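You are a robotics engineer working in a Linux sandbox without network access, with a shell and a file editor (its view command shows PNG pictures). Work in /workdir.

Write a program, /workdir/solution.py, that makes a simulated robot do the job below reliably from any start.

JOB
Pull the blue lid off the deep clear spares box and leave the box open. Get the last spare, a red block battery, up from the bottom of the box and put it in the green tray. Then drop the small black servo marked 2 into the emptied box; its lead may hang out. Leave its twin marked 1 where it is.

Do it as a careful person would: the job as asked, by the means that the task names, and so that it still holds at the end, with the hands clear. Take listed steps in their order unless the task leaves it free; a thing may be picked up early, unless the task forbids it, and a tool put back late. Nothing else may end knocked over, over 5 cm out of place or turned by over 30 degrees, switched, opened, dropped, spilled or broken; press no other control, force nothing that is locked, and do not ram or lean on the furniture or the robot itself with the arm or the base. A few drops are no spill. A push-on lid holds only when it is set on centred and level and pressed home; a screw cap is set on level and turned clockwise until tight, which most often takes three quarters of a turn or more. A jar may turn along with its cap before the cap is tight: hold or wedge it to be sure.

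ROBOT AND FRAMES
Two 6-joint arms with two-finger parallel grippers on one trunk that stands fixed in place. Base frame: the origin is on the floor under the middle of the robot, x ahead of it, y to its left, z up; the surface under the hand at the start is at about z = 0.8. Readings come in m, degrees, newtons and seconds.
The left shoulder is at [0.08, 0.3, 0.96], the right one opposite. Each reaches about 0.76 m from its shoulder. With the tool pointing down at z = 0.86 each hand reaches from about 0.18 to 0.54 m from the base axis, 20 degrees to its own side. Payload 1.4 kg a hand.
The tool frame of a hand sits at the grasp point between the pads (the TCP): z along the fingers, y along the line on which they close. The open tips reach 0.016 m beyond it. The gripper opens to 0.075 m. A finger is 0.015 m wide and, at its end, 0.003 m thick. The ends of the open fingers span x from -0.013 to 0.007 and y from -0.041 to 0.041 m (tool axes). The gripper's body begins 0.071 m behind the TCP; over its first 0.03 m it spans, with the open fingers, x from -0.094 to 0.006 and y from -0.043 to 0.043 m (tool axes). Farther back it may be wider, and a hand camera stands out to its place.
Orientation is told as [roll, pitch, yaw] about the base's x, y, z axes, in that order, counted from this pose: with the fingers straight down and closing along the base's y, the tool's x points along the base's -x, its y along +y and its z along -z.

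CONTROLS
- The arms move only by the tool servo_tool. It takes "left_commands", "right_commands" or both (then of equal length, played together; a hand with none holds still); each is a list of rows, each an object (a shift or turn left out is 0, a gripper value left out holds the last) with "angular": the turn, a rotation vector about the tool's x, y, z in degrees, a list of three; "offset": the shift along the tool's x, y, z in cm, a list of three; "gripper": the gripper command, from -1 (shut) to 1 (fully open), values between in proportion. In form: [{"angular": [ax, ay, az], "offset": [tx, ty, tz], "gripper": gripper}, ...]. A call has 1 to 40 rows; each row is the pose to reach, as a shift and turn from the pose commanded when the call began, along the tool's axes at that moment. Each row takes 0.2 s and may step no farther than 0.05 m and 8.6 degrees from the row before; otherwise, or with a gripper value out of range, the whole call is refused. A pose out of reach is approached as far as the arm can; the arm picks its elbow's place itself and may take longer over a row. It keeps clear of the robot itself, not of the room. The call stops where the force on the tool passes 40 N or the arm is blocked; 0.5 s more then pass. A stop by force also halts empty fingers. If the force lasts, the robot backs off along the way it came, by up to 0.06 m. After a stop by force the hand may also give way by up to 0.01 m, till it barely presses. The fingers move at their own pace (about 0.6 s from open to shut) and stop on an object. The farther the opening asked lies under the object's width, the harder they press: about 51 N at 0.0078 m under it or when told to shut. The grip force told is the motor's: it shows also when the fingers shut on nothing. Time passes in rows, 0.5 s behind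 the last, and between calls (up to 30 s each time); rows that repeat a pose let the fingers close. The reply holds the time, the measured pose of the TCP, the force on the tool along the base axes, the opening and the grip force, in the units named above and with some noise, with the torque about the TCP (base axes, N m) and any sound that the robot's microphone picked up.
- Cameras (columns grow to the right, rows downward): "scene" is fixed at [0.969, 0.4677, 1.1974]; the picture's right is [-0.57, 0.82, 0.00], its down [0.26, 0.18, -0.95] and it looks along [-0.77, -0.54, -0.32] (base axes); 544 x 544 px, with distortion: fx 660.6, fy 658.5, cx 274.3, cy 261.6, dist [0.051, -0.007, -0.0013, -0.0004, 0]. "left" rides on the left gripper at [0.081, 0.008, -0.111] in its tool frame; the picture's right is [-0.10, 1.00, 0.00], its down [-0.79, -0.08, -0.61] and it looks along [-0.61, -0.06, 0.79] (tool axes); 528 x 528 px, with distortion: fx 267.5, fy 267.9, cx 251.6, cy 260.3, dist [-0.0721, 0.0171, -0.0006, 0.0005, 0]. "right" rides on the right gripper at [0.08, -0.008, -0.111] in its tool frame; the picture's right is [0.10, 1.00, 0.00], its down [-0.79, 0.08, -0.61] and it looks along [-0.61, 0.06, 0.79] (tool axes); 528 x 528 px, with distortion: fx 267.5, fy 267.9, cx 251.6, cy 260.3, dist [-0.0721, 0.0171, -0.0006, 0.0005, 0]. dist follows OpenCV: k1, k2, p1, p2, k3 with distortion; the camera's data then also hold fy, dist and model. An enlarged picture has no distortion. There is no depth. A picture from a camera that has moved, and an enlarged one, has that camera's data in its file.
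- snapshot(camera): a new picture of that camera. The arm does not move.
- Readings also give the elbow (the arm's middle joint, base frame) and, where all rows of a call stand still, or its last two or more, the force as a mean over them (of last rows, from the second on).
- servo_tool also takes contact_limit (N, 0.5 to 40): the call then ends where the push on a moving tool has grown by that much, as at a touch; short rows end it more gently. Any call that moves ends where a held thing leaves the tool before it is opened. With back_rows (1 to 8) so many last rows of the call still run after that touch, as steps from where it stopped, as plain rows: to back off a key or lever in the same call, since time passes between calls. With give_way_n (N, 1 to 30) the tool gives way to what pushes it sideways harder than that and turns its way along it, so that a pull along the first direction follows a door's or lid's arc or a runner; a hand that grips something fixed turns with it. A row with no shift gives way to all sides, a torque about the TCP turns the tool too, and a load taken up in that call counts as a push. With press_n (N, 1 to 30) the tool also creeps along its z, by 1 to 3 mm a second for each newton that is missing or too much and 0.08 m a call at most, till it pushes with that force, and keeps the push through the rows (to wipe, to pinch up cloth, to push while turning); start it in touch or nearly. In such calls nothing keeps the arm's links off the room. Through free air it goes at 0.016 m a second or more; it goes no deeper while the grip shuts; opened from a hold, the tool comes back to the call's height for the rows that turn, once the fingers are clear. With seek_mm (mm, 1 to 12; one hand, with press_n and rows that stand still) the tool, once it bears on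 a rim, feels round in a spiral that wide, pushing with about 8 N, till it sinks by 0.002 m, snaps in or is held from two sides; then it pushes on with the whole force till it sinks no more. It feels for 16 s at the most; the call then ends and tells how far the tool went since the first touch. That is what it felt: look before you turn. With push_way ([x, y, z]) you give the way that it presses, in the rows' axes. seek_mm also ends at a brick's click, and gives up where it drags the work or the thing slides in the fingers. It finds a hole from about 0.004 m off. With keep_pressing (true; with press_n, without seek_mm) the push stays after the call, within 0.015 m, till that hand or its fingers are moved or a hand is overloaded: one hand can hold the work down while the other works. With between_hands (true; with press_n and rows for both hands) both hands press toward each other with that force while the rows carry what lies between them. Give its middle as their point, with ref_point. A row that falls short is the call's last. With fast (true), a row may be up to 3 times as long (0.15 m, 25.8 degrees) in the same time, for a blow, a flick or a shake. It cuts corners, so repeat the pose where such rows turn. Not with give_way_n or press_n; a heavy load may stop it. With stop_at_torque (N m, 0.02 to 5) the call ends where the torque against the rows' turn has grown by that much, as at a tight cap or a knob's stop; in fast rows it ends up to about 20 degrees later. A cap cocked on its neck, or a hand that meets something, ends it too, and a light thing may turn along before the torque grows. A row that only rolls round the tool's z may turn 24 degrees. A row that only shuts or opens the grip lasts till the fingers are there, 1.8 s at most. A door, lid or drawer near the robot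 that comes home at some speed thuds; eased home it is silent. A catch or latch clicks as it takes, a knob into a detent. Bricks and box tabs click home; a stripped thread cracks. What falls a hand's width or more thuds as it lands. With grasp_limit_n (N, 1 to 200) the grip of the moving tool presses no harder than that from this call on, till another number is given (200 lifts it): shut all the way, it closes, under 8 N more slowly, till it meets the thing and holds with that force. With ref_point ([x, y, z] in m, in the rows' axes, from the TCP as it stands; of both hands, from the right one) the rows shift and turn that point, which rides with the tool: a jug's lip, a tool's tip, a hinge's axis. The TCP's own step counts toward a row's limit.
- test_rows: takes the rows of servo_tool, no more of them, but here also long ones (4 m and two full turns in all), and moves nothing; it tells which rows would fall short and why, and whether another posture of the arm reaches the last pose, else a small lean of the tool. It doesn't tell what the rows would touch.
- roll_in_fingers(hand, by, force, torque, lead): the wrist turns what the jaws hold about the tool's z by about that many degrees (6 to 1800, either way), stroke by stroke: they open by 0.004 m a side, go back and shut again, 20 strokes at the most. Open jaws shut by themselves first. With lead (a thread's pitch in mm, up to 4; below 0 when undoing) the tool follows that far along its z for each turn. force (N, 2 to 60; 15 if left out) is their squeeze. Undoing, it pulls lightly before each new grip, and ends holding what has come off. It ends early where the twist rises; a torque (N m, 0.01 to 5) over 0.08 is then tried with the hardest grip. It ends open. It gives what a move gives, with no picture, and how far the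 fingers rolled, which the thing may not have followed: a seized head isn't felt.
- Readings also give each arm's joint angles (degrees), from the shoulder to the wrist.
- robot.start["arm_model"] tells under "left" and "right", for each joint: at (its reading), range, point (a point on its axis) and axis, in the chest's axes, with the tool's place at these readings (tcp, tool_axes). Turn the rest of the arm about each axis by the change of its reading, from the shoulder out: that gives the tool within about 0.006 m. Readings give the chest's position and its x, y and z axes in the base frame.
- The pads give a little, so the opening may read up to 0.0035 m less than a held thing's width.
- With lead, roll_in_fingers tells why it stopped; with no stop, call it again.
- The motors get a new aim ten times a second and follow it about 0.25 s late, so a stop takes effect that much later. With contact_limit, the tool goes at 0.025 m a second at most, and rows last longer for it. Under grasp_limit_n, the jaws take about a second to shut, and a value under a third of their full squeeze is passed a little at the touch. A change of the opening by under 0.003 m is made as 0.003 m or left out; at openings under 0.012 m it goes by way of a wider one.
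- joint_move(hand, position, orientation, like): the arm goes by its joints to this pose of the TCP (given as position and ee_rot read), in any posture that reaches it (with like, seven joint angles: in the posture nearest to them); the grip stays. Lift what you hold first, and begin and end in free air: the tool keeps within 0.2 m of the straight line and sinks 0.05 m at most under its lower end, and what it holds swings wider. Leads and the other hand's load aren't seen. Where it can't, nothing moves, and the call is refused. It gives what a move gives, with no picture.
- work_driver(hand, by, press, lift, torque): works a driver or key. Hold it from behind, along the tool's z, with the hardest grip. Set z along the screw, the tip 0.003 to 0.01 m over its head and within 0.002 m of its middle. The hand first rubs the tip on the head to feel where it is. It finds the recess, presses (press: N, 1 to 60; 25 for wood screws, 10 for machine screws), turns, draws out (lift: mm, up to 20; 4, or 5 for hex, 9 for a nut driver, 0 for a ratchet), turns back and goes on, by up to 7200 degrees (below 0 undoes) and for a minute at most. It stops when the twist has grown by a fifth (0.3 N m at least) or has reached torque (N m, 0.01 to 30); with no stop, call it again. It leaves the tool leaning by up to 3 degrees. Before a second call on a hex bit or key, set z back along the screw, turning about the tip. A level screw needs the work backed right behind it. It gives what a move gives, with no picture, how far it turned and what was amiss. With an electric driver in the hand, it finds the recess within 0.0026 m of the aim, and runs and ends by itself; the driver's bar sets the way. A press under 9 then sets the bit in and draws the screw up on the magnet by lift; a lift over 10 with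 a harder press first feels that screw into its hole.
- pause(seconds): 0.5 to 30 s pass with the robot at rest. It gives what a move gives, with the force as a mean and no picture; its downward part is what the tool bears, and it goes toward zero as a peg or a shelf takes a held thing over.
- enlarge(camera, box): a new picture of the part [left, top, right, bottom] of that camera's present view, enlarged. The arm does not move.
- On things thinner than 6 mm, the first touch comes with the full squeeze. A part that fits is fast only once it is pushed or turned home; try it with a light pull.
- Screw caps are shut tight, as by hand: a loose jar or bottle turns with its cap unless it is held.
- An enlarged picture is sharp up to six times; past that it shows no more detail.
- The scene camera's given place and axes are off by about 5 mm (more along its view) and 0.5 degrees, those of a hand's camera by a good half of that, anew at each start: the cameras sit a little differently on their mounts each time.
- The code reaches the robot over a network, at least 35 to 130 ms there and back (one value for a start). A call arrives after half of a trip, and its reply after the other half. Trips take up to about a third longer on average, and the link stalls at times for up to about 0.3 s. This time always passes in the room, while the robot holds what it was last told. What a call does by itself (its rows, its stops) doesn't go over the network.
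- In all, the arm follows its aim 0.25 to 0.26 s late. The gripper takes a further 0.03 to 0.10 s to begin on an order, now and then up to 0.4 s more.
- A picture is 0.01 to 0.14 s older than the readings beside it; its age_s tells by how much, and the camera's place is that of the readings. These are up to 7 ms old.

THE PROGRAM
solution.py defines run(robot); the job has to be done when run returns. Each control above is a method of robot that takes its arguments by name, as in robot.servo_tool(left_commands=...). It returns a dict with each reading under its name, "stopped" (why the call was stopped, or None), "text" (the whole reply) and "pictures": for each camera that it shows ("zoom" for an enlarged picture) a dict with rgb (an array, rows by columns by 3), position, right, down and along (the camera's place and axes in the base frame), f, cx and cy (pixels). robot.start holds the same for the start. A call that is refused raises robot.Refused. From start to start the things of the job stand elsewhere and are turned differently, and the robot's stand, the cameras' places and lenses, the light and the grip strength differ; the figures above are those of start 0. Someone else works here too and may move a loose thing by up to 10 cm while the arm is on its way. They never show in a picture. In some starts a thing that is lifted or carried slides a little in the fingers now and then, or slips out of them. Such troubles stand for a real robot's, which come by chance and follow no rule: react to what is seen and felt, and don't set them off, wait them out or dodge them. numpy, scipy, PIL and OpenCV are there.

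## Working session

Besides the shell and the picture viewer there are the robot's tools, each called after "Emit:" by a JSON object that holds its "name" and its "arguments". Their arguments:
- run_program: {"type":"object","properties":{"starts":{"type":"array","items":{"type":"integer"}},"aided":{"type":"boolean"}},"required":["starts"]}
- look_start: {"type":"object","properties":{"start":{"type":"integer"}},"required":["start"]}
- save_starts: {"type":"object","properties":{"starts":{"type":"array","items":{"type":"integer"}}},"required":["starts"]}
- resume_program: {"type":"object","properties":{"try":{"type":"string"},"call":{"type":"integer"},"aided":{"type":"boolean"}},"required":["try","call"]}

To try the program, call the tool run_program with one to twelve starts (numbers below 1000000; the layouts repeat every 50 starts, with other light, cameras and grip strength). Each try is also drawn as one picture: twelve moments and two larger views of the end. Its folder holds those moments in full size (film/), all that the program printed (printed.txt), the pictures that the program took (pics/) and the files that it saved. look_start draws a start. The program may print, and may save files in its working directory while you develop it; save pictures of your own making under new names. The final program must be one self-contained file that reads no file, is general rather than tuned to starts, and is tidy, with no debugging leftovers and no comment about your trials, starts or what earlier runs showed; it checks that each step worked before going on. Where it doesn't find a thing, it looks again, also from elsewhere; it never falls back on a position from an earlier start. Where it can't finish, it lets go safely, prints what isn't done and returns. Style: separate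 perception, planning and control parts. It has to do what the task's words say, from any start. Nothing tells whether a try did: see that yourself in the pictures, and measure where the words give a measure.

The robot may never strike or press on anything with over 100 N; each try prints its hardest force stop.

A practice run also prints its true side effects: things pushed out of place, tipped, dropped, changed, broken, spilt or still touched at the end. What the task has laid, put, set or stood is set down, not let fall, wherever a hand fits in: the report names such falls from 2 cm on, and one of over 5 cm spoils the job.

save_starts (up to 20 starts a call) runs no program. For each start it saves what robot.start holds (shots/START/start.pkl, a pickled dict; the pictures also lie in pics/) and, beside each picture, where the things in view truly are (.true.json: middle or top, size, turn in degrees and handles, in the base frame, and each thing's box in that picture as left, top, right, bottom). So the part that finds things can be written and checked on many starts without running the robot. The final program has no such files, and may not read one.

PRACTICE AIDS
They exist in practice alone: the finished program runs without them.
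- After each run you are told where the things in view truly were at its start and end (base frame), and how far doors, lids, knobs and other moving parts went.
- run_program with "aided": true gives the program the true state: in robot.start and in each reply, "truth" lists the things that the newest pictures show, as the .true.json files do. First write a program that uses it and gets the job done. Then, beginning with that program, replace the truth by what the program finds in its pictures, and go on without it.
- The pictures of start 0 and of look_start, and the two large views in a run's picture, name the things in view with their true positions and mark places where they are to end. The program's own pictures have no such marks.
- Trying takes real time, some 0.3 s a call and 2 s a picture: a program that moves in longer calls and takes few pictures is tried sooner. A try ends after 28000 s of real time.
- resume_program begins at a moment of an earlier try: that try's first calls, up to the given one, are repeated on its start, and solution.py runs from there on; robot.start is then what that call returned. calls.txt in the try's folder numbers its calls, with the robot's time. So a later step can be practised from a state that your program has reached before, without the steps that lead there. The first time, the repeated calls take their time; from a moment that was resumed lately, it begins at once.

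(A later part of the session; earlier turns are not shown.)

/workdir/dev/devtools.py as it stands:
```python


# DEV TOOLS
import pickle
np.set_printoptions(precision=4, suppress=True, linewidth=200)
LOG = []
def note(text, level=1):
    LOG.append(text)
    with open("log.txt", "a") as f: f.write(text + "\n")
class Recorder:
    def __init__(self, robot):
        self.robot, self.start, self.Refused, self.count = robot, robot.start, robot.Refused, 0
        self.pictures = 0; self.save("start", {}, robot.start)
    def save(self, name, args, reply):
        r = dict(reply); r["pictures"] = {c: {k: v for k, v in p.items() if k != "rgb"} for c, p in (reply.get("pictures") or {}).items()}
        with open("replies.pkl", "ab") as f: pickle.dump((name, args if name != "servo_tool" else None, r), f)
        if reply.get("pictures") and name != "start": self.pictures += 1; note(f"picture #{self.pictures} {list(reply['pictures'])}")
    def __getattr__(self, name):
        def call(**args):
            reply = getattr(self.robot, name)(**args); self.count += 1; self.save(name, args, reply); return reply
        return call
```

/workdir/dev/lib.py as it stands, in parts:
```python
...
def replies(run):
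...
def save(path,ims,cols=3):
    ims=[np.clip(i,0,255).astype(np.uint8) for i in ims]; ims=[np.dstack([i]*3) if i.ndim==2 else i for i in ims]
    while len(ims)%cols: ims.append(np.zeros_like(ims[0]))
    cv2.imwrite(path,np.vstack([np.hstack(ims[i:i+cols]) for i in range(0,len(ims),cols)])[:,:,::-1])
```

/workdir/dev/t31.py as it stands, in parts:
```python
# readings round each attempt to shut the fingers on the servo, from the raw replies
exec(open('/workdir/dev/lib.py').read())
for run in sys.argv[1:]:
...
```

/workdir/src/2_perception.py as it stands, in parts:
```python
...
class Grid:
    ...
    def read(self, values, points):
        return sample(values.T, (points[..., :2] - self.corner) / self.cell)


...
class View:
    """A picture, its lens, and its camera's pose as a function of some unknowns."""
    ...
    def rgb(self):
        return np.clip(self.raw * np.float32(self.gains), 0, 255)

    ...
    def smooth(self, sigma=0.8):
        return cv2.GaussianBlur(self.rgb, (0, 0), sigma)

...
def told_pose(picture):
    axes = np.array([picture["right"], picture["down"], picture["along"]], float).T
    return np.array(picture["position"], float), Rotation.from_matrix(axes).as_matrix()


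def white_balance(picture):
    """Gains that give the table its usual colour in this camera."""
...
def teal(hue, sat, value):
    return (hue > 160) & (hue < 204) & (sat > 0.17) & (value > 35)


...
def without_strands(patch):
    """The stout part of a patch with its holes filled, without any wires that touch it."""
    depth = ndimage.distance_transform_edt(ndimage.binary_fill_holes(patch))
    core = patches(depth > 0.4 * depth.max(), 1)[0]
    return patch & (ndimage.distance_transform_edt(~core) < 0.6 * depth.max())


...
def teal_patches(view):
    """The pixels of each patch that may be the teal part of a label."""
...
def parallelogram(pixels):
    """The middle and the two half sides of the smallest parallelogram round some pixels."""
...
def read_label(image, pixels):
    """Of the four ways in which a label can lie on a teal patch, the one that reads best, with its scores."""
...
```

View /workdir/runs/047_start2022/pics/148_left.png

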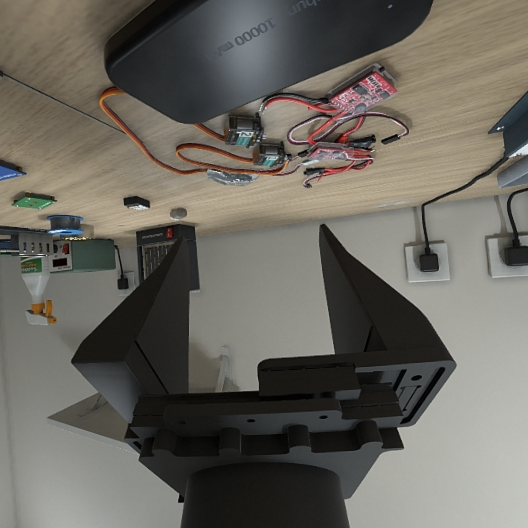

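```bash
cd /workdir && ls runs/047_start2022/pics/*.png | tail -30; sed -n 186,232p runs/047_start2022/log.txt | cut -c1-220
```

```text
runs/047_start2022/pics/104_right.png
runs/047_start2022/pics/106_zoom.png
runs/047_start2022/pics/108_right.png
runs/047_start2022/pics/109_zoom.png
runs/047_start2022/pics/112_right.png
runs/047_start2022/pics/113_zoom.png
runs/047_start2022/pics/115_right.png
runs/047_start2022/pics/116_zoom.png
runs/047_start2022/pics/126_right.png
runs/047_start2022/pics/130_right.png
runs/047_start2022/pics/136_right.png
runs/047_start2022/pics/137_zoom.png
runs/047_start2022/pics/139_right.png
runs/047_start2022/pics/140_zoom.png
runs/047_start2022/pics/142_right.png
runs/047_start2022/pics/146_left.png
runs/047_start2022/pics/148_left.png
runs/047_start2022/pics/149_zoom.png
runs/047_start2022/pics/152_left.png
runs/047_start2022/pics/153_zoom.png
runs/047_start2022/pics/154_zoom.png
runs/047_start2022/pics/157_left.png
runs/047_start2022/pics/159_left.png
runs/047_start2022/pics/160_zoom.png
runs/047_start2022/pics/163_left.png
runs/047_start2022/pics/164_zoom.png
runs/047_start2022/pics/174_left.png
runs/047_start2022/pics/176_left.png
runs/047_start2022/pics/180_left.png
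runs/047_start2022/pics/187_right.png
label [232. 321.] 0.54 0.92
label [339. 413.] 0.96 0.67
adopt twin left True misfit=0.04 surprise=0.1 share=1.00 h=0.012 [  0.7892   0.0604   0.8    -38.0867   0.0054   0.0011]
servo grasp left 0.038 cost 6.38 q [ 18.  78.  32.  13.  82. -11.] tip [-0.004  -0.      0.0057] closing [-0.12  0.99  0.09]
servo grasp left 0.048 cost 8.09 q [ 20.  78.  33.  11.  87. -12.] tip [-0.     -0.      0.0077] closing [-0.15  0.98  0.15]
221.0 l [0.7151 0.07   0.8721] F=[-10.4, 3.0, 1.0] op=0.0381 gf=0.2 q=[19. 68. 40. 15. 81. -7.]  
picture #39 ['left']
picture #40 ['zoom']
label [279. 317.] 0.27 0.34
label [418. 350.] 0.92 0.71
label [279. 317.] 0.27 0.34
label [418. 350.] 0.92 0.71
adopt twin left True misfit=0.09 surprise=0.1 share=1.00 h=0.012 [  0.7891   0.0604   0.8    -38.0168  -0.0015  -0.0004]
picture #41 ['zoom']
label [ 85. 234.] 0.23 0.24
label [263. 276.] 0.94 0.70
label [ 85. 234.] 0.23 0.24
label [263. 276.] 0.94 0.70
adopt twin left True misfit=0.07 surprise=0.0 share=1.00 h=0.012 [  0.7893   0.0604   0.8    -38.0153  -0.0042  -0.0016]
SETBACK the servo does not show under the hand
223.4 l [0.7139 0.0684 0.9065] F=[-5.6, 2.0, -1.1] op=0.0381 gf=0.1 q=[19. 69. 31. 24. 81. -7.]  
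226.3 l [ 0.4326 -0.0967  0.951 ] F=[0.8, -0.3, -1.8] op=0.0751 gf=0.0 q=[47. 41. 60. 45. 89.  5.]  
picture #42 ['left']
box score 0.81
adopt box left True misfit=0.27 surprise=1.8 share=1.00 h=0.061 [ 0.4793 -0.1316  0.8001 91.1299  0.0017 -0.0737]
229.8 l [0.6803 0.0732 0.8984] F=[-11.3, 4.3, -1.1] op=0.0751 gf=0.1 q=[20. 61. 42. 26. 90.  5.]  
picture #43 ['left']
picture #44 ['zoom']
label [242. 313.] 0.55 0.92
label [347. 404.] 0.96 0.64
adopt servo left True misfit=0.06 surprise=2.8 share=1.00 h=0.012 [  0.7365   0.0573   0.8    -37.8706   0.0104  -0.0043]
label [242. 313.] 0.55 0.92
label [347. 404.] 0.96 0.64
adopt twin left True misfit=0.04 surprise=0.0 share=1.00 h=0.012 [  0.7889   0.0602   0.8    -38.0226  -0.0015  -0.0025]
servo grasp left 0.038 cost 6.37 q [18. 79. 31. 14. 82. -7.] tip [-0.004  -0.      0.0056] closing [-0.16  0.99  0.03]
servo grasp left 0.048 cost 8.13 q [19. 78. 32. 12. 86. -8.] tip [-0.     -0.      0.0083] closing [-0.19  0.98  0.09]
233.4 l [0.715  0.0697 0.8746] F=[-4.0, 0.8, 0.9] op=0.0381 gf=0.2 q=[18. 68. 39. 15. 81. -3.]  
picture #45 ['left']
picture #46 ['zoom']
label [276. 320.] 0.42 0.76
label [407. 366.] 0.92 0.67
adopt servo left True misfit=0.16 surprise=0.3 share=1.00 h=0.012 [  0.7364   0.0573   0.8    -37.8815  -0.0037  -0.012 ]
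label [276. 320.] 0.42 0.76
label [407. 366.] 0.92 0.67
adopt twin left True misfit=0.09 surprise=0.2 share=1.00 h=0.012 [  0.7888   0.0603   0.8    -38.0276  -0.0045  -0.0026]
235.3 l [0.7214 0.0647 0.8318] F=[-6.4, 3.3, 1.7] op=0.0381 gf=0.1 q=[18. 76. 33. 14. 81. -3.]  
236.3 l [0.7242 0.0648 0.8333] F=[5.7, -3.3, -0.4] op=0.0381 gf=0.2 q=[18. 77. 31. 15. 81. -3.]  
```

View /workdir/runs/047_start2022/pics/153_zoom.png

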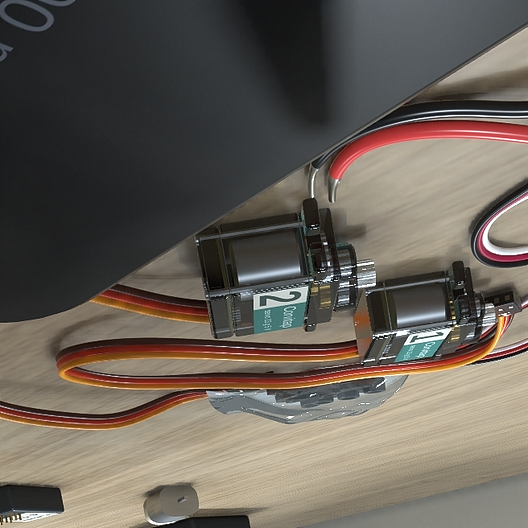

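```bash
cd /workdir && cat src/2_perception.py | sed -n 1,420p
```

```text
# ======================================================================================
# Perception
# ======================================================================================

WOOD = np.array([163.0, 148.0, 125.0])  # the table's colour in a balanced picture
HAND_FOCUS = 267.0  # misfits are told in pixels of a hand camera
SAG = np.array([0, 3, -4, 4, 0, 0])  # the pitch joints' reading errors go together like this
READING_ERRORS = np.diag(np.square([1, 1, 1.2, 1.2, 2, 4])) + np.outer(SAG, SAG)
JOINT_SLACK = np.full(6, 0.25)  # what a joint's reading error changes from posture to posture
STEADY, MOVED, MISSED = "steady", "moved", "missed"


class Belief:
    """A joint Gaussian estimate of named groups of unknowns."""

    def __init__(self):
        self.mean, self.covariance, self.index = np.zeros(0), np.zeros((0, 0)), {}

    def __getitem__(self, name):
        return self.mean[self.index[name]]

    def spread(self, name):
        return np.sqrt(np.diag(self.covariance)[self.index[name]])

    def reset(self, name, mean, covariance):
        if name not in self.index:
            self.index[name] = len(self.mean) + np.arange(len(mean))
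            self.mean = np.pad(self.mean, (0, len(mean)))
            self.covariance = np.pad(self.covariance, (0, len(mean)))
        i = self.index[name]
        self.mean[i] = mean
        self.covariance[i, :] = self.covariance[:, i] = 0
        self.covariance[np.ix_(i, i)] = covariance

    def loosen(self, name, spread, keep=1.0):
        i = self.index[name]
        self.mean[i] *= keep
        self.covariance[i, :] *= keep
        self.covariance[:, i] *= keep
        self.covariance[i, i] += np.square(spread)

    def update(self, names, residuals):
        """Takes in residuals in pixels, a function of the named groups; outliers weigh little.

        Returns the residuals that remain and how many variances the estimate had to move.
        """
        i = np.concatenate([self.index[name] for name in names])
        cuts = np.cumsum([len(self.index[name]) for name in names])[:-1]
        prior = self.covariance[np.ix_(i, i)] + 1e-14 * np.eye(len(i))
        root, unit, shift = np.linalg.cholesky(prior), np.eye(len(i)), np.zeros(len(i))

        def misses(at):
            return residuals(*np.split(self.mean[i] + root @ at, cuts))

        for scale in (30, 8, 3, 1.2, 0.8, 0.8, 0.8):
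            miss = misses(shift)
            slopes = np.array([misses(shift + 1e-3 * step) - miss for step in unit]).T / 1e-3
            weight = min(1, 14 / len(miss)) * 5 / scale / (1 + (miss / scale) ** 2)
            information = slopes.T @ (slopes * weight[:, None]) + unit
            shift = shift - np.linalg.solve(information, slopes.T @ (weight * miss) + shift)
        miss, gain = misses(shift), self.covariance[:, i] @ np.linalg.inv(prior)
        self.mean = self.mean + gain @ root @ shift
        self.covariance += gain @ (root @ np.linalg.inv(information) @ root.T - prior) @ gain.T
        return miss, float(shift @ shift)


def sample(image, pixels):
    return ndimage.map_coordinates(image, [pixels[..., 1], pixels[..., 0]], order=1, mode="nearest")


class Grid:
    """Square cells over the table."""

    def __init__(self, corner, cell, counts):
        self.corner, self.cell, self.counts = np.array(corner), cell, counts

    def spots(self, z):
        return np.insert(np.moveaxis(np.indices(self.counts), 0, -1) * self.cell + self.corner, 2, z, axis=-1)

    def read(self, values, points):
        return sample(values.T, (points[..., :2] - self.corner) / self.cell)


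def pinhole(pose, points):
    """Where points lie on the unit image plane of a camera."""
    seen = (np.asarray(points, float) - pose[0]) @ pose[1]
    return seen[..., :2] / np.maximum(seen[..., 2:], 0.005)


def outside_hull(corners, points):
    """Signed distance of flat points from the convex hull of some corners."""
    hull = corners[cv2.convexHull(corners.astype(np.float32), returnPoints=False).ravel()]
    sides = np.roll(hull, -1, axis=0) - hull
    normals = sides[:, ::-1] * [1, -1] / np.maximum(norm(sides), 1e-12)[:, None]
    return (points @ normals.T - np.sum(hull * normals, axis=1)).max(axis=1)


class View:
    """A picture, its lens, and its camera's pose as a function of some unknowns."""

    def __init__(self, picture, gains, unknowns, place_camera):
        self.raw, self.gains = picture["rgb"], gains
        self.size = np.array(self.raw.shape[1::-1])
        self.focus = np.array([picture["f"], picture.get("fy", picture["f"])])
        self.centre = np.array([picture["cx"], picture["cy"]])
        self.bend = np.zeros(5) if picture.get("dist") is None else np.array(picture["dist"], float)
        self.unknowns, self.place_camera = unknowns, place_camera
        self.pose = None

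    @property
    def rgb(self):
        return np.clip(self.raw * np.float32(self.gains), 0, 255)

    def aim(self, belief):
        self.pose = self.place_camera(*[belief[name] for name in self.unknowns])
        return self

    def project(self, points, pose=None):
        x, y = np.moveaxis(np.clip(pinhole(pose or self.pose, points), -2, 2), -1, 0)
        k1, k2, p1, p2, _ = self.bend
        r2 = x * x + y * y
        radial = 1 + k1 * r2 + k2 * r2 * r2
        bent = np.stack([x * radial + 2 * p1 * x * y + p2 * (r2 + 2 * x * x),
                         y * radial + p1 * (r2 + 2 * y * y) + 2 * p2 * x * y], axis=-1)
        return bent * self.focus + self.centre

    def unbend(self, pixels):
        flat = ((np.asarray(pixels, float) - self.centre) / self.focus).reshape(-1, 1, 2)
        return cv2.undistortPointsIter(flat, np.eye(3), self.bend, None, None, (3, 20, 1e-9))[:, 0]

    def on_level(self, pixels, z):
        """Where the rays through some pixels meet a level plane."""
        rays = np.insert(self.unbend(pixels), 2, 1, axis=1) @ self.pose[1].T
        return self.pose[0] + rays * (z - self.pose[0][2]) / np.minimum(rays[:, 2:], -0.02)

    def holds(self, pixels, border=1):
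        return np.all((pixels >= border) & (pixels <= self.size - 1 - border), axis=-1)

    def smooth(self, sigma=0.8):
        return cv2.GaussianBlur(self.rgb, (0, 0), sigma)

    def colours(self):
        """Hue in degrees, saturation from 0 to 1 and value from 0 to 255."""
        return np.moveaxis(cv2.cvtColor(self.smooth(), cv2.COLOR_RGB2HSV), -1, 0)


def told_pose(picture):
    axes = np.array([picture["right"], picture["down"], picture["along"]], float).T
    return np.array(picture["position"], float), Rotation.from_matrix(axes).as_matrix()


def white_balance(picture):
    """Gains that give the table its usual colour in this camera."""
    view = View(picture, 1.0, [], None)
    table = np.array(combinations(np.arange(0.33, 0.62, 0.01), np.arange(-0.5, 0.5, 0.01), [TABLE])).T
    pixels = view.project(table, told_pose(picture))
    column, row = pixels[view.holds(pixels)].round().astype(int).T
    colours = view.smooth(1.5)[row, column]
    red = colours[:, 0]
    brown = (red > 0.45 * np.percentile(red, 75)) & (red > 0.9 * colours.max(axis=1))
    return WOOD / np.median(colours[brown], axis=0) if brown.sum() > 100 else np.ones(3)


def camera_seat(picture, hand):
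    """A hand camera's pose in tool axes, corrected by where it sees the open fingertips."""
    side = 1 if hand == "left" else -1
    along, right = np.array([-0.6091, -0.0596 * side, 0.7908]), np.array([-0.0975 * side, 0.9952, 0])
    axes = Rotation.from_matrix(np.c_[right, np.cross(along, right), along]).as_matrix()
    position = np.array([0.080, 0.0077 * side, -0.1118])
    view = View(picture, 1.0, [], None)
    brightness = cv2.GaussianBlur(np.log(view.rgb.max(axis=2) + 15), (0, 0), 0.7)
    slope = [cv2.Sobel(brightness, cv2.CV_32F, *order) / 8 for order in ((1, 0), (0, 1))]
    profile = np.array([[0.007, 0.0075, -0.014], [0.007, 0.0028, 0.013], [0.007, 0, 0.013],
                        [-0.0035, 0, 0.013], [-0.0345, 0, -0.014]]) + [0, FULL_OPENING / 2, 0]
    fingers = {sign: profile * [1, sign, 1] for sign in (-1, 1)}
    tips = np.array([finger[2] for finger in fingers.values()])
    for span, step in ((20, 1.0), (2, 0.2), (0.6, 0.1)):
        shifts = np.array(combinations(*[np.arange(-span, span + step / 2, step)] * 2)).T
        seen = []
        for sign, finger in fingers.items():
            corners, score = view.project(finger, (position, axes)), 0
            for a, b in zip(corners[:-1], corners[1:]):
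                count = int(np.ceil(norm(b - a)))
                pixels = a + (b - a) * (np.arange(count)[:, None] + 0.5) / count + shifts[:, None]
                outward = sign * (b - a)[::-1] * [-1, 1] / count
                rise = sum(sample(part, pixels) * share for part, share in zip(slope, outward))
                score = score + np.tanh(rise / 0.3).sum(axis=1)
            seen.append(corners[2] + shifts[np.argmax(score)])
        position = least_squares(lambda at: (view.project(tips, (at, axes)) - seen).ravel(),
                                 position, x_scale=0.001).x
    return position, axes


def patches(mask, least):
    """The connected parts of a mask with at least so many pixels, the largest first."""
    _, labels, stats, _ = cv2.connectedComponentsWithStats(mask.astype(np.uint8))
    order = 1 + np.argsort(-stats[1:, cv2.CC_STAT_AREA])
    return [labels == i for i in order if stats[i, cv2.CC_STAT_AREA] >= least]


def steepest_fall(strength, pixels, outward):
    """Where an image falls off within one outward step either way of each pixel, and by how much."""
    steps = np.linspace(-1, 1, 17)
    profile = sample(strength, pixels[:, None] + steps[:, None] * outward[:, None])
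    fall = np.maximum(-np.diff(profile), 0) ** 3
    shift = fall @ (steps[1:] + steps[:-1]) / 2 / np.maximum(fall.sum(axis=1), 1e-12)
    return pixels + shift[:, None] * outward, profile[:, :8].max(axis=1) - profile[:, -1]


def outward_normals(line):
    """Unit normals of a closed flat line, away from its inside."""
    along = np.roll(line, -1, axis=0) - np.roll(line, 1, axis=0)
    normals = along[:, ::-1] * [1, -1] / np.maximum(norm(along), 1e-12)[:, None]
    return normals * np.sign(np.sum(normals * (line - line.mean(axis=0))))


def edge_near(view, body, line, reach, strength):
    """Like steepest_fall, for a level line in a body's frame and a reach in metres."""
    pixels = view.project(body.to_base(line))
    outside = line + reach * np.insert(outward_normals(line[:, :2]), 2, 0, axis=1)
    return steepest_fall(strength, pixels, view.project(body.to_base(outside)) - pixels)


@dataclass
class Outline:
    pixels: np.ndarray
    yaw: float = None  # which way the thing points, where its looks tell that
    faint: bool = False  # good enough to bear out a known place, but not to give a new one


def wooden(hue, sat, value):
    return (hue > 24) & (hue < 52) & (sat > 0.11) & (sat < 0.45) & (value > 55)


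def teal(hue, sat, value):
    return (hue > 160) & (hue < 204) & (sat > 0.17) & (value > 35)


def despeckled(mask):
    return cv2.morphologyEx(np.uint8(mask), cv2.MORPH_OPEN, np.ones((3, 3))) > 0


def filled(patch):
    """The convex hull of a patch."""
    patch = np.uint8(patch)
    return cv2.fillConvexPoly(patch, cv2.convexHull(cv2.findNonZero(patch)), 1) > 0


def disc(radius):
    return cv2.getStructuringElement(cv2.MORPH_ELLIPSE, (2 * int(radius) + 1,) * 2)


def hue_patches(view, low, high):
    """The largest patches of a hue, with the streaks of glare on them."""
    hue, sat, value = view.colours()
    mask = despeckled((hue > low) & (hue < high) & (sat > 0.28) & (value > 18))
    between = cv2.morphologyEx(np.uint8(mask), cv2.MORPH_CLOSE, disc(20)) > 0
    return patches(mask | (between & (value > 130) & (sat <= 0.28) & ~wooden(hue, sat, value)), 1500)[:3]


def contour(patch):
    """A smooth closed line round a patch."""
    lines, _ = cv2.findContours(np.uint8(patch), cv2.RETR_EXTERNAL, cv2.CHAIN_APPROX_NONE)
    return ndimage.gaussian_filter1d(max(lines, key=len)[:, 0].astype(float), 2.0, axis=0, mode="wrap")


def patch_outlines(view, found, channels):
    """Outlines of convex things that stand out in a mix of channels, as far as nothing hides them."""
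    _, sat, value = view.colours()
    strength, hand = view.rgb @ np.float32(channels), np.float32((value < 80) & (sat < 0.24))
    outlines = []
    for line in map(contour, found):
        line, outward = line[::3], 4 * outward_normals(line)[::3]
        convex = outside_hull(line, line) > -6
        free = convex & view.holds(line + outward) & (sample(hand, line + outward) < 0.5)
        if free.sum() >= 15:
            outlines.append(Outline(steepest_fall(strength, line, outward)[0][free]))
    return outlines


def lid_outlines(view):
    return patch_outlines(view, hue_patches(view, 200, 240), (-1, 0, 1))


def tray_outlines(view):
    return patch_outlines(view, hue_patches(view, 100, 176), (-1, 1, 0))


def without_strands(patch):
    """The stout part of a patch with its holes filled, without any wires that touch it."""
    depth = ndimage.distance_transform_edt(ndimage.binary_fill_holes(patch))
    core = patches(depth > 0.4 * depth.max(), 1)[0]
    return patch & (ndimage.distance_transform_edt(~core) < 0.6 * depth.max())


def battery_outlines(view):
    """Convex outlines round red patches, both alone and with the paler red that shows through the box."""
    red, green, blue = np.moveaxis(np.log(view.smooth(1.2) + 8), -1, 0)
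    redness = red - green - 0.45 * (green - blue)
    reddish, hulls = despeckled(redness > 0.11), []
    for patch in patches(despeckled(redness > 0.3), 120)[:4]:
        if not any(hull[patch].any() for hull in hulls):
            patch = ndimage.binary_propagation(patch, mask=reddish)
            near = ndimage.distance_transform_edt(~patch) < 0.3 * np.sqrt(patch.sum())
            whole = filled(ndimage.binary_propagation(near & reddish, mask=reddish))
            alone = filled(without_strands(patch))
            hulls += [whole, alone] if alone.sum() < 0.95 * whole.sum() else [whole]
    return patch_outlines(view, hulls, (1, -1, 0))


def red_spots(view):
    return [view.on_level(outline.pixels, TABLE + 0.02).mean(axis=0) for outline in battery_outlines(view)]


BOX_RIM = ring(BOX.half, BOX.radius, BOX.height - 0.002)


def likeliest_rim(view, rim, paleness, plain):
    """The place on the table where the box's rim best matches a fall in paleness, and how well."""
    grid, reach = Grid((0.15, -0.55), 0.002, (300, 550)), 48
    pixels = view.project(grid.spots(TABLE + rim[0, 2]))
    usable = ndimage.binary_erosion(view.holds(pixels) & (sample(plain, pixels) > 0.99), iterations=2)
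    slope = np.stack(np.gradient(cv2.GaussianBlur(sample(paleness, pixels), (0, 0), 1.0)), axis=-1)
    slope = np.float32(slope / np.hypot(norm(slope), 0.012)[..., None] * usable[..., None])
    matches = []
    for yaw in range(0, 180, 4):
        line = (rim @ turn("z", yaw).T)[:, :2]
        cells = np.round(line / grid.cell + reach).astype(int)
        template = np.zeros((2 * reach + 1, 2 * reach + 1, 2), np.float32)
        np.add.at(template, tuple(cells.T), -outward_normals(line) / len(line))
        scores = cv2.matchTemplate(slope, template, cv2.TM_CCORR)
        middle = np.array(np.unravel_index(np.argmax(scores), scores.shape)) + reach
        matches.append(([*grid.corner + grid.cell * middle, TABLE, yaw, 0, 0], scores.max()))
    return max(matches, key=lambda match: match[1])


def box_outlines(view):
    """The rim of the clear box, inside which the table looks paler than around it."""
    red, green, blue = np.moveaxis(view.smooth(0.7) + 8, -1, 0)
    paleness = np.log(blue / red)
    plain = np.float32((paleness < 0.15) & (paleness > -0.7) & (green < 1.15 * red) & (green > 55))
    rim = subdivided(ring(BOX.half, BOX.radius, BOX_RIM[0, 2], 2), 12)
    rim[:, :2] -= outward_normals(rim[:, :2]) * BOX.beside(rim)[:, None]
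    place, score = likeliest_rim(view, rim, paleness, plain)
    note(f"box score {score:.2f}")  # DEV
    if score < 0.33:
        return []
    edge, fall = edge_near(view, Body(BOX, place), rim, 0.005, paleness)
    sure = view.holds(edge, 4) & (fall > 0.04) & (sample(cv2.erode(plain, np.ones((7, 7))), edge) > 0.99)
    return [Outline(edge[sure], place[3], faint=score < 0.5)] if sure.sum() >= 15 else []


# A servo's label in the servo's frame; its first part is a white field with the number.
LABEL_HALF, LABEL_MIDDLE, NUMBER_FIELD = (0.0109, 0.0049), np.array([0.0003, 0.0015, SERVO.height]), 0.008
LABEL = ring(LABEL_HALF, 0.0, 0.0, 1) + LABEL_MIDDLE
NUMBER_STROKES = {  # in millimetres from the middle of the field
    1: [[(-2.0, 2.1), (0.25, 3.1), (0.25, -3.0)], [(-2.0, -3.1), (2.1, -3.1)]],
    2: [[(-1.9, 1.6), (-1.5, 2.6), (-0.1, 3.05), (1.3, 2.6), (1.7, 1.45), (1.2, 0.3), (-0.7, -1.3),
         (-2.0, -3.0), (2.2, -3.0)]],
}


def teal_patches(view):
    """The pixels of each patch that may be the teal part of a label."""
    mask = cv2.morphologyEx(np.uint8(teal(*view.colours())), cv2.MORPH_CLOSE, np.ones((3, 3)))
    found = []
    for patch in patches(mask, 8)[:20]:
        pixels = np.argwhere(patch)[:, ::-1]
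        middle, sides, _ = cv2.minAreaRect(np.float32(view.on_level(pixels, TABLE + SERVO.height)[:, :2]))
        if 0.003 < min(sides) and 0.007 < max(sides) < 0.03 and middle[0] < 0.9:
            found.append(pixels)
    return found


def parallelogram(pixels):
    """The middle and the two half sides of the smallest parallelogram round some pixels."""
    corners = cv2.convexHull(np.float32(pixels))[:, 0]
    normals = turn("z", np.arange(0, 180, 1.0))[:, :2, 0]
    low, high = (normals @ corners.T).min(axis=1) - 0.3, (normals @ corners.T).max(axis=1) + 0.3
    sine = np.abs(normals @ (normals[:, ::-1] * [1, -1]).T)
    pair = list(np.unravel_index(np.argmin(np.outer(high - low, high - low) / (sine + 1e-9)), sine.shape))
    frame = np.linalg.inv(normals[pair])
    return frame @ (high + low)[pair] / 2, (frame * (high - low)[pair] / 2).T


def read_number(image, to_pixels):
    """How well the white field of a label matches each number."""
    down, right = np.indices((57, 47)) - np.array([28, 23])[:, None, None]
    field = np.stack([right, -down], axis=-1) * 0.0002 + [NUMBER_FIELD / 2 - LABEL_HALF[0], 0]
    field, scores = sample(image, to_pixels(field)), {}
    for number, strokes in NUMBER_STROKES.items():
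        drawing = np.full((43, 33), 255, np.uint8)
        lines = [np.int32(np.round(np.array(stroke) * [5, -5] + [16, 21])) for stroke in strokes]
        cv2.polylines(drawing, lines, False, 0, 6)
        template = cv2.GaussianBlur(np.float32(drawing), (0, 0), 1.5)
        scores[number] = float(cv2.matchTemplate(field, template, cv2.TM_CCOEFF_NORMED).max())
    return scores


def label_to_pixels(middle, sides, points):
    """Where points of a label lie in a picture, given the middle and the half sides of its teal part."""
    teal_middle = np.array([NUMBER_FIELD / 2, 0])
    return middle + (points - teal_middle) / (LABEL_HALF - teal_middle) @ np.array(sides)


def read_label(image, pixels):
    """Of the four ways in which a label can lie on a teal patch, the one that reads best, with its scores."""
    middle, (first, second) = parallelogram(pixels)
    second = second * -np.sign(np.linalg.det([first, second]))
    ways = [partial(label_to_pixels, middle, sides)
            for sides in ([first, second], [second, -first], [-first, -second], [-second, first])]
    return max([(way, read_number(image, way)) for way in ways], key=lambda read: max(read[1].values()))


def label_outlines(view, number):
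    """The outline of the servo label that bears a number."""
    red, green, blue = np.moveaxis(view.smooth(1.0), -1, 0)
    line, outlines = subdivided(LABEL - LABEL_MIDDLE, 14)[:, :2], []
```

```bash
cd /workdir && sed -n 420,712p src/2_perception.py; cat dev/lib.py
```

```text
    line, outlines = subdivided(LABEL - LABEL_MIDDLE, 14)[:, :2], []
    white = line[:, :1] < NUMBER_FIELD - LABEL_HALF[0]
    for pixels in teal_patches(view):
        to_pixels, scores = read_label(green, pixels)
        note(f"label {pixels.mean(0).round()} {scores[1]:.2f} {scores[2]:.2f}")  # DEV
        rival = max(score for other, score in scores.items() if other != number)
        if scores[number] < max(0.65, rival + 0.15):
            continue
        guess = to_pixels(line), to_pixels(line + 0.0012 * outward_normals(line)) - to_pixels(line)
        edge = np.where(white, *[steepest_fall(image, *guess)[0] for image in (blue, green + blue - 2 * red)])
        start, end = view.on_level(to_pixels(np.array([[0, 0], [0.01, 0]])), TABLE + SERVO.height)
        if view.holds(edge, 4).all():
            outlines.append(Outline(edge, bearing(end - start)))
    return outlines


def case_patches(view):
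    """Black patches about as big as a servo's case, each with its spot on the table."""
    hue, sat, value = view.colours()
    dark = 0.55 * np.median(np.r_[value[wooden(hue, sat, value)], WOOD[0]])
    case = ((value < dark) & (sat < 0.4)) | teal(hue, sat, value)
    metre = view.focus[0] / (1.15 * (view.pose[0][2] - TABLE))
    for operation, radius in ((cv2.MORPH_CLOSE, 0.0018), (cv2.MORPH_OPEN, 0.0035)):
        case = cv2.morphologyEx(np.uint8(case), operation, disc(radius * metre))
    found = []
    for patch in patches(case, 40):
        pixels = np.argwhere(patch)[:, ::-1]
        spots = view.on_level(pixels, TABLE + 0.01)
        sides = cv2.minAreaRect(np.float32(spots[:, :2]))[1]
        if 0.01 < min(sides) and 0.017 < max(sides) < 0.055 and view.holds(pixels).all():
            found.append((filled(patch), spots.mean(axis=0)))
    return found


def servo_spots(view):
    labels = [view.on_level(pixels, TABLE + SERVO.height).mean(axis=0) for pixels in teal_patches(view)]
    return labels + [spot for _, spot in case_patches(view)]


class Posture:
    """A way in which a thing may rest, with the points whose outline shows in pictures."""

    def __init__(self, shape, rise=0.0, rise_spread=0.0003, lean_spread=0.1, marks=None, roughness=1.0):
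        self.shape, self.base, self.roughness = shape, TABLE + rise, roughness
        self.marks = shape.hull() if marks is None else marks
        self.spread = np.array([0.05, 0.05, rise_spread, 40, lean_spread, lean_spread])
        self.askew = lean_spread > 1


LID_SHUT = Posture(LID, LID_SEAT)
LID_LYING = Posture(LID)
LID_ASKEW = Posture(LID, 0.035, 0.025, 20.0)
BOX_STANDING = Posture(BOX, marks=BOX_RIM, roughness=1.5)
BATTERY_RESTING = [Posture(shape, 0.003, 0.0015) for shape in BATTERY_SHAPES]
BATTERY_ASKEW = [Posture(shape, 0.01, 0.007, 12.0) for shape in BATTERY_SHAPES[1:]]
SERVO_LYING = Posture(SERVO, marks=LABEL)
SERVO_ASKEW = Posture(SERVO, 0.004, 0.008, 20.0, LABEL)
SERVO_TUMBLED = [Posture(shape, 0.001, 0.002, roughness=3.0) for shape in SERVO_CASES]


@dataclass
class Fit:
    """A thing fitted to an outline, and the belief that follows from it."""

    posture: Posture
    belief: Belief
    misfit: float  # in pixels
    surprise: float  # how many variances the belief had to move
    share: float  # of the way round the thing, along which the outline agrees

    def cost(self):
        return 30 * self.misfit + self.surprise + 5 * self.posture.askew - 20 * self.share

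    def bears_out(self):
        """Whether it is good enough to keep a known place."""
        return self.misfit < 0.75 and self.surprise < 45 and self.share > 0.2

    def convinces(self):
        """Whether it is good enough to give a new place; part of an outline fits wrong places too."""
        return self.bears_out() and self.share > (0.55 if self.surprise < 6 else 0.7)


class World:
    """What is known of the things on the table and of the errors in the robot's readings."""

    OUTLINES = {"lid": lid_outlines, "tray": tray_outlines, "box": box_outlines, "battery": battery_outlines,
                "servo": partial(label_outlines, number=2), "twin": partial(label_outlines, number=1)}
    CLUES = {"battery": red_spots, "servo": servo_spots}
    POSTURES = {"lid": [LID_SHUT], "tray": [Posture(TRAY)], "box": [BOX_STANDING], "battery": BATTERY_RESTING,
                "servo": [SERVO_LYING, SERVO_ASKEW], "twin": [SERVO_LYING]}
    POSTURES_ONCE_HANDLED = {"lid": [LID_LYING, LID_ASKEW], "battery": BATTERY_ASKEW}

    def __init__(self, start, kinematics):
        pictures = start["pictures"]
        self.kinematics = kinematics
        self.gains = {camera: white_balance(picture) for camera, picture in pictures.items()}
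        self.seats = {hand: camera_seat(pictures[hand], hand) for hand in kinematics}
        self.known, self.handled, self.hints = {}, set(), {}
        self.looked_from, self.wide_views = {}, []
        self.belief = Belief()
        self.belief.reset("scene", np.zeros(6), np.diag(np.square([0.005] * 3 + [0.5] * 3)))
        self.start_over()

    def start_over(self):
        """Gives up all that has been concluded from the pictures."""
        self.known.clear()
        for hand in self.kinematics:
            self.belief.reset(hand, np.zeros(6), READING_ERRORS)
            self.belief.reset(hand + " slack", np.zeros(6), np.diag(JOINT_SLACK ** 2))

    def offsets(self, hand):
        """What has to be added to an arm's joint readings."""
        return self.belief[hand] + self.belief[hand + " slack"]

    def body(self, name):
        body = Body(self.known[name].shape, self.belief[name])
        return body.upright() if self.known[name].askew and name != "lid" else body

    def bodies(self, *left_out):
        return [self.body(name) for name in self.known if name not in left_out]

    def whereabouts(self, name):
        """Where a thing is believed to be or was last let go of, if anywhere."""
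        return self.body(name).middle if name in self.known else self.hints.get(name)

    def lose(self, name, spot):
        """Gives up the place of a thing that has been handled; it is to be looked for below a spot."""
        self.known.pop(name, None)
        self.handled.add(name)
        self.hints[name] = np.array([*spot[:2], TABLE + 0.02])

    def expect(self, name, posture, place):
        """Believes a thing to be about where it has been left."""
        self.known[name] = posture
        spread = np.minimum(posture.spread, [0.008, 0.008, 1, 5, 90, 90])
        self.belief.reset(name, [*place[:2], posture.base, place[3], 0, 0], np.diag(spread ** 2))

    def touched(self, name):
        """Allows for a thing having been pushed; a small one may even have rolled over."""
        self.belief.loosen(name, [0.006, 0.006, 0, 4, 0, 0])
        if name in self.CLUES:
            self.lose(name, self.body(name).middle)

    def scene_view(self, picture):
        position, axes = told_pose(picture)

        def place_camera(error):
            return position + error[:3], from_rotation_vector(error[3:]) @ axes

        return View(picture, self.gains["scene"], ["scene"], place_camera).aim(self.belief)

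    def hand_view(self, picture, hand, joints):
        """The view of a picture taken at these joint readings."""
        way = norm(joints - self.looked_from.get(hand, joints))
        keep = np.exp(-way / 60) * (0.9 if way > 0.1 else 1)
        self.belief.loosen(hand + " slack", JOINT_SLACK * np.sqrt(1 - keep ** 2), keep)
        self.looked_from[hand] = joints

        def place_camera(offsets, slack):
            position, axes = self.kinematics[hand].forward(joints + offsets + slack)
            return position + axes @ self.seats[hand][0], axes @ self.seats[hand][1]

        return View(picture, self.gains[hand], [hand, hand + " slack"], place_camera).aim(self.belief)

    def close_ups(self, view, name):
        """The parts of a picture worth enlarging for a small thing, the likeliest first."""
        spots = self.CLUES[name](view.aim(self.belief))
        hint = self.whereabouts(name)
        if hint is not None:
            spots = [hint] + sorted(spots, key=lambda spot: norm(spot - hint))
        taken = []
        for spot in spots:
            pixel = view.project(spot)
            if view.holds(pixel) and all(norm(spot - other) > 0.015 for other in taken) and len(taken) < 5:
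                taken.append(spot)
                half = np.clip(0.05 * HAND_FOCUS / norm(spot - view.pose[0]), 44, 130)
                middle = np.clip(pixel, half, view.size - half)
                yield [*middle - half, *middle + half]

    def sight(self, view, name):
        """Looks for a thing in a view, and tells whether it is where it was believed to be."""
        postures = self.POSTURES[name]
        if name in self.handled:
            postures = postures + self.POSTURES_ONCE_HANDLED.get(name, [])
        outcome = self._match(view, name, self.OUTLINES[name](view.aim(self.belief)), postures)
        if outcome == MISSED and name == "servo" and self._servo_may_hide_its_label():
            outcome = self._match(view, name, self._stray_cases(view), SERVO_TUMBLED)
        return outcome

    def glimpse(self, view, name):
        """Takes from a far or chance view no more than a hint of where to look for a thing."""
        fits = self._fresh_fits(view, name, self.OUTLINES[name](view), self.POSTURES[name])
        if fits:
            best = min(fits, key=Fit.cost)
            self.hints[name] = Body(best.posture.shape, best.belief[name]).middle

    def _servo_may_hide_its_label(self):
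        return "servo" in self.handled and self.known.get("servo") in [None, *SERVO_TUMBLED]

    def _stray_cases(self, view):
        """Outlines of black cases near the spot where the servo was lost, where there was none before."""
        clutter, vessels, strays = Clutter(self), [self.body("tray"), self.body("box")], []
        for patch, spot in case_patches(view):
            away = norm(spot - self.hints["servo"])
            free = clutter.beside(spot[None]) > 0.008 or any(vessel.beside(spot) < 0 for vessel in vessels)
            if away < (0.12 if free else 0.025):
                strays.append(patch)
        return patch_outlines(view, strays, (0, -1, 0))

    def _match(self, view, name, outlines, postures):
        fits = []
        if self.known.get(name) in postures:
            fits = [self._fit(view, name, self.known[name], copy.deepcopy(self.belief), outline)
                    for outline in outlines]
        steady = [fit for fit in fits if fit.bears_out()]
        fits = steady or self._fresh_fits(view, name, outlines, postures)
        if not fits:
            return MISSED
        best = min(fits, key=Fit.cost)
        if name in self.known and norm(best.belief[name][:3] - self.belief[name][:3]) > 0.012: note(f"SHIFT {name} {self.belief[name].round(3)} -> {best.belief[name].round(3)}")  # DEV
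        note(f"adopt {name} {view.unknowns[0]} {bool(steady)} misfit={best.misfit:.2f} surprise={best.surprise:.1f} share={best.share:.2f} h={best.posture.shape.height} {best.belief[name].round(4)}")  # DEV
        self.known[name], self.belief = best.posture, best.belief
        return STEADY if steady else MOVED

    def _fresh_fits(self, view, name, outlines, postures):
        fits = [self._fit(view, name, posture, belief, outline)
                for outline in outlines for posture in postures
                for belief in self._guesses(view, name, posture, outline)]
        for fit in fits: fit.bears_out() and not fit.convinces() and note(f"weak {name} misfit={fit.misfit:.2f} surprise={fit.surprise:.1f} share={fit.share:.2f} {fit.belief[name].round(4)}")  # DEV
        return [fit for fit in fits if fit.convinces()]

    def _guesses(self, view, name, posture, outline):
        """Beliefs that put a thing roughly where an outline is; the clear box is easily imagined afar."""
        spots = view.on_level(outline.pixels, posture.base + posture.marks[:, 2].mean())
        middle, sides, yaw = cv2.minAreaRect(np.float32(spots[:, :2]))
        length, _, height = np.ptp(posture.marks, axis=0)
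        if name == "box" and (outline.faint or norm(middle - self.belief[name][:2]) > 0.15):
            return
        if 0.5 * length < max(sides) < 1.5 * length + 2.5 * height:
            ways = yaw + np.arange(0, 180, 45) if outline.yaw is None else np.array([outline.yaw])
            if name in self.known and posture.marks is not LABEL:
                ways = self.body(name).yaw + wrap(ways - self.body(name).yaw, 180)
            for way in ways:
                belief = copy.deepcopy(self.belief)
                belief.reset(name, [*middle, posture.base, way, 0, 0], np.diag(posture.spread ** 2))
                yield belief

    @staticmethod
    def _fit(view, name, posture, belief, outline):
        points, names = view.unbend(outline.pixels), view.unknowns + [name]
        scale = HAND_FOCUS / posture.roughness

        def silhouette(*values):
            marks = Body(posture.shape, values[-1]).to_base(posture.marks)
            return pinhole(view.place_camera(*values[:-1]), marks)

        misses, surprise = belief.update(names, lambda *at: outside_hull(silhouette(*at), points) * scale)
        middle = silhouette(*[belief[group] for group in names]).mean(axis=0)
        share = len(np.unique(bearing(points[np.abs(misses) < 1] - middle) // 22.5)) / 16
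        if name in World.POSTURES and (np.percentile(np.abs(misses), 60) >= 0.75 or surprise >= 45) and np.percentile(np.abs(misses), 60) < 1.5: note(f"poor {name} misfit={np.percentile(np.abs(misses), 60):.2f} surprise={surprise:.1f} share={share:.2f} h={posture.shape.height}")  # DEV
        return Fit(posture, belief, np.percentile(np.abs(misses), 60), surprise, share)


class Clutter:
    """Where low things may lie: where no view shows bare table, or several show the same small blot."""

    GRID, HEIGHT = Grid((0.1, -0.65), 0.004, (190, 325)), 0.016

    def __init__(self, world):
        shown = np.array([self._shown_bare(view.aim(world.belief)) for view in world.wide_views])
        things = ~shown.any(axis=0) | (sum(map(self._blots, shown)) > 1)
        things = np.any([ndimage.binary_opening(things, np.ones(pair)) for pair in ((1, 2), (2, 1))], axis=0)
        outside = ndimage.distance_transform_edt(np.pad(~things, 1))[1:-1, 1:-1]
        self.room = (outside - ndimage.distance_transform_edt(things)) * self.GRID.cell

    def _shown_bare(self, view):
        spots = self.GRID.spots(TABLE)
        pixels, rays = view.project(spots), spots - view.pose[0]
        steep = -rays[..., 2] > 0.35 * norm(rays)
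        return steep & view.holds(pixels) & (sample(np.float32(wooden(*view.colours())), pixels) > 0.9)

    @staticmethod
    def _blots(bare):
        parts, _ = ndimage.label(~bare, np.ones((3, 3)))
        return ~bare & (np.bincount(parts.ravel())[parts] < 40)

    def beside(self, points):
        return self.GRID.read(self.room, points)

    def distance(self, points):
        return np.maximum(self.beside(points), points[..., 2] - TABLE - self.HEIGHT)
import pickle,sys,json,time,os,glob
exec(''.join(open('/workdir/'+f).read() for f in ['src/1_geometry.py','dev/devtools.py','src/2_perception.py','src/3_planning.py','src/4_control.py','src/5_job.py']))
VERBOSE=[False]
def note(t,level=1):
    LOG.append(t)
    if VERBOSE[0]: print(t)
def replies(run):
    out=[]; files=sorted(glob.glob(f'/workdir/runs/{run}/pics/*.png'))[3:]
    with open(f'/workdir/runs/{run}/replies.pkl','rb') as f:
        while True:
            try: name,args,r=pickle.load(f)
            except EOFError: break
            for c,p in r['pictures'].items():
                p['file']=files.pop(0) if out else f'/workdir/runs/{run}/pics/000_{c}.png'; p['rgb']=cv2.imread(p['file'])[:,:,::-1].copy()
            out.append((name,args,r))
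    return out
class Replay:
    class Refused(Exception): pass
    def __init__(s,run): s.R=replies(run); s.start=s.R[0][2]; s.i=0
    def __getattr__(s,name):
        def call(**a):
            s.i+=1
            if s.i>=len(s.R) or s.R[s.i][0]!=name: raise EOFError(f'replay diverged at {s.i}')
            return s.R[s.i][2]
        return call
def start(s):
    S=pickle.load(open(f'/workdir/shots/{s}/start.pkl','rb')); T={}
    for c in('scene','left','right'):
        for t in json.load(open(f'/workdir/shots/{s}/pics/000_{c}.true.json'))['things']:
            if 'centre' in t: T[t['name']]=t
    return S,T,World(S,{h:Kinematics(S,h) for h in('left','right')})
def save(path,ims,cols=3):
    ims=[np.clip(i,0,255).astype(np.uint8) for i in ims]; ims=[np.dstack([i]*3) if i.ndim==2 else i for i in ims]
    while len(ims)%cols: ims.append(np.zeros_like(ims[0]))
    cv2.imwrite(path,np.vstack([np.hstack(ims[i:i+cols]) for i in range(0,len(ims),cols)])[:,:,::-1])
```

```bash
cd /workdir && cat > dev/t32.py <<'EOF'
exec(open('/workdir/dev/lib.py').read())
R=replies('047_start2022')
S=R[0][2]
gains=white_balance(S['pictures']['left'])
ims=[]
for n,a,r in R:
    for c,p in r['pictures'].items():
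        if p['file'].endswith(('153_zoom.png','164_zoom.png')):
            v=View(p,gains,[],None); v.pose=told_pose(p)
            im=v.rgb.copy()
            green=v.smooth(1.0)[...,1]
            for px in teal_patches(v):
                im[px[:,1],px[:,0]]=(255,0,255)
                m,(a_,b_)=parallelogram(px)
                cv2.polylines(im,[np.int32([m+a_+b_,m+a_-b_,m-a_-b_,m-a_+b_])],True,(255,255,0),1)
                print(p['file'],px.mean(0),read_label(green,px)[1])
            ims.append(cv2.resize(im[200:420,200:480],None,fx=2.5,fy=2.5))
save('/workdir/tmp/teal.png',ims,2)
EOF
python3 dev/t32.py
```

```text
/workdir/runs/047_start2022/pics/153_zoom.png [279.3839 316.9074] {1: 0.2740824520587921, 2: 0.3379288613796234}
/workdir/runs/047_start2022/pics/153_zoom.png [418.3298 350.4352] {1: 0.9171122312545776, 2: 0.707118034362793}
/workdir/runs/047_start2022/pics/164_zoom.png [275.7919 320.1475] {1: 0.42360177636146545, 2: 0.7628325819969177}
/workdir/runs/047_start2022/pics/164_zoom.png [407.1118 365.5544] {1: 0.9238163232803345, 2: 0.674197793006897}
```

View /workdir/tmp/teal.png

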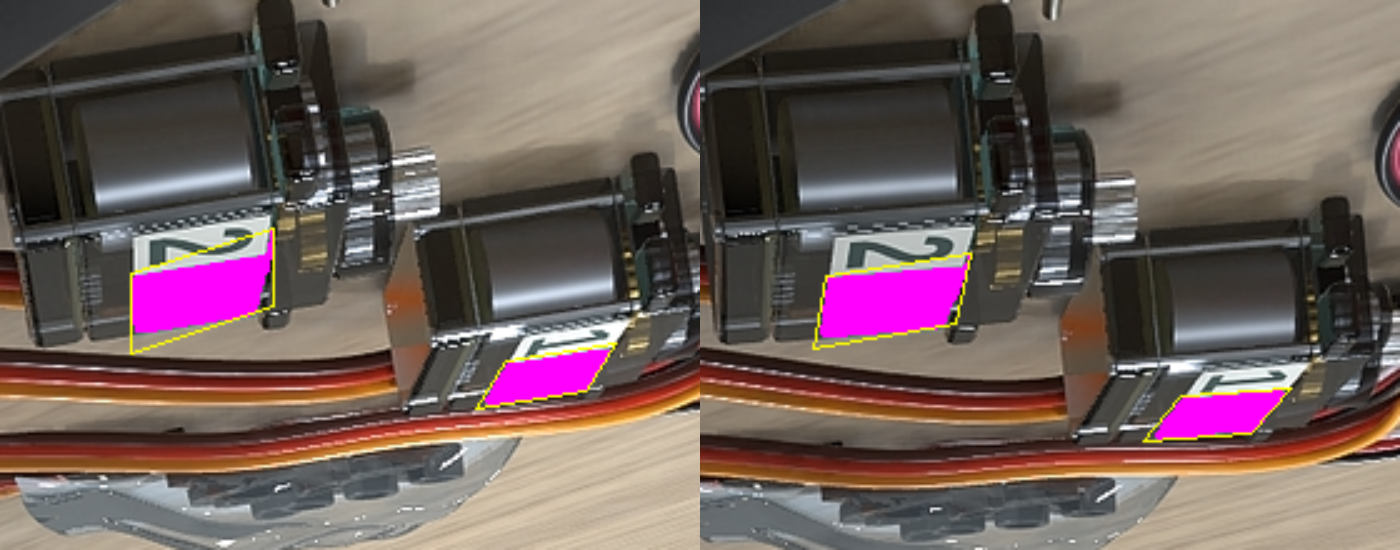

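```bash
cd /workdir && cat > dev/t33.py <<'EOF'
exec(open('/workdir/dev/lib.py').read())
from multiprocessing import Pool
def one(run):
    R=replies(run); S=R[0][2]; out=[]
    gains=white_balance(S['pictures']['left'])
    for n,a,r in R:
        if n!='enlarge' or a['camera']!='left': continue
        p=r['pictures']['zoom']
        v=View(p,gains,[],None); v.pose=told_pose(p); green=v.smooth(1.0)[...,1]
        for px in teal_patches(v):
            m=np.zeros(v.raw.shape[:2],bool); m[px[:,1],px[:,0]]=True
            a=read_label(green,px)[1]
            b=read_label(green,np.argwhere(without_strands(m))[:,::-1])[1]
            out.append((run,p['file'][-12:],len(px),a[1],a[2],b[1],b[2]))
    return out
runs=[os.path.basename(d) for n in ('044','045','047') for d in sorted(glob.glob(f'/workdir/runs/{n}_*'))]
with Pool(6) as P: rows=sum(P.map(one,runs),[])
A=np.array([r[3:] for r in rows]); old=A[:,:2].max(1); new=A[:,2:].max(1)
print(len(rows),'read old',(old>.65).sum(),'new',(new>.65).sum())
good=(old>.65)|(new>.65)
print('percentiles old',np.percentile(old[good],[1,5,25,50]).round(2),'new',np.percentile(new[good],[1,5,25,50]).round(2))
for r,o,n in zip(rows,old,new):
    if abs(o-n)>0.06 and max(o,n)>.55: print(r[:3],np.round(r[3:],2))
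EOF
nproc; time python3 dev/t33.py
```

```text
2
333 read old 252 new 252
percentiles old [0.69 0.83 0.91 0.93] new [0.72 0.85 0.91 0.93]
('044_start1011', '016_zoom.png', 436) [0.5  0.56 0.43 0.37]
('044_start1034', '019_zoom.png', 1400) [0.53 0.69 0.61 0.6 ]
('045_start2000', '018_zoom.png', 117) [ 0.61  0.46  0.02 -0.02]
('045_start2003', '171_zoom.png', 2288) [0.52 0.8  0.31 0.21]
('045_start2007', '018_zoom.png', 140) [ 0.63  0.47 -0.03 -0.01]
('047_start2022', '153_zoom.png', 1253) [0.27 0.34 0.54 0.89]
('047_start2022', '154_zoom.png', 2050) [0.23 0.24 0.53 0.9 ]
('047_start2022', '164_zoom.png', 1288) [0.42 0.76 0.54 0.9 ]
real	0m13.679s
user	0m24.540s
sys	0m1.762s
```

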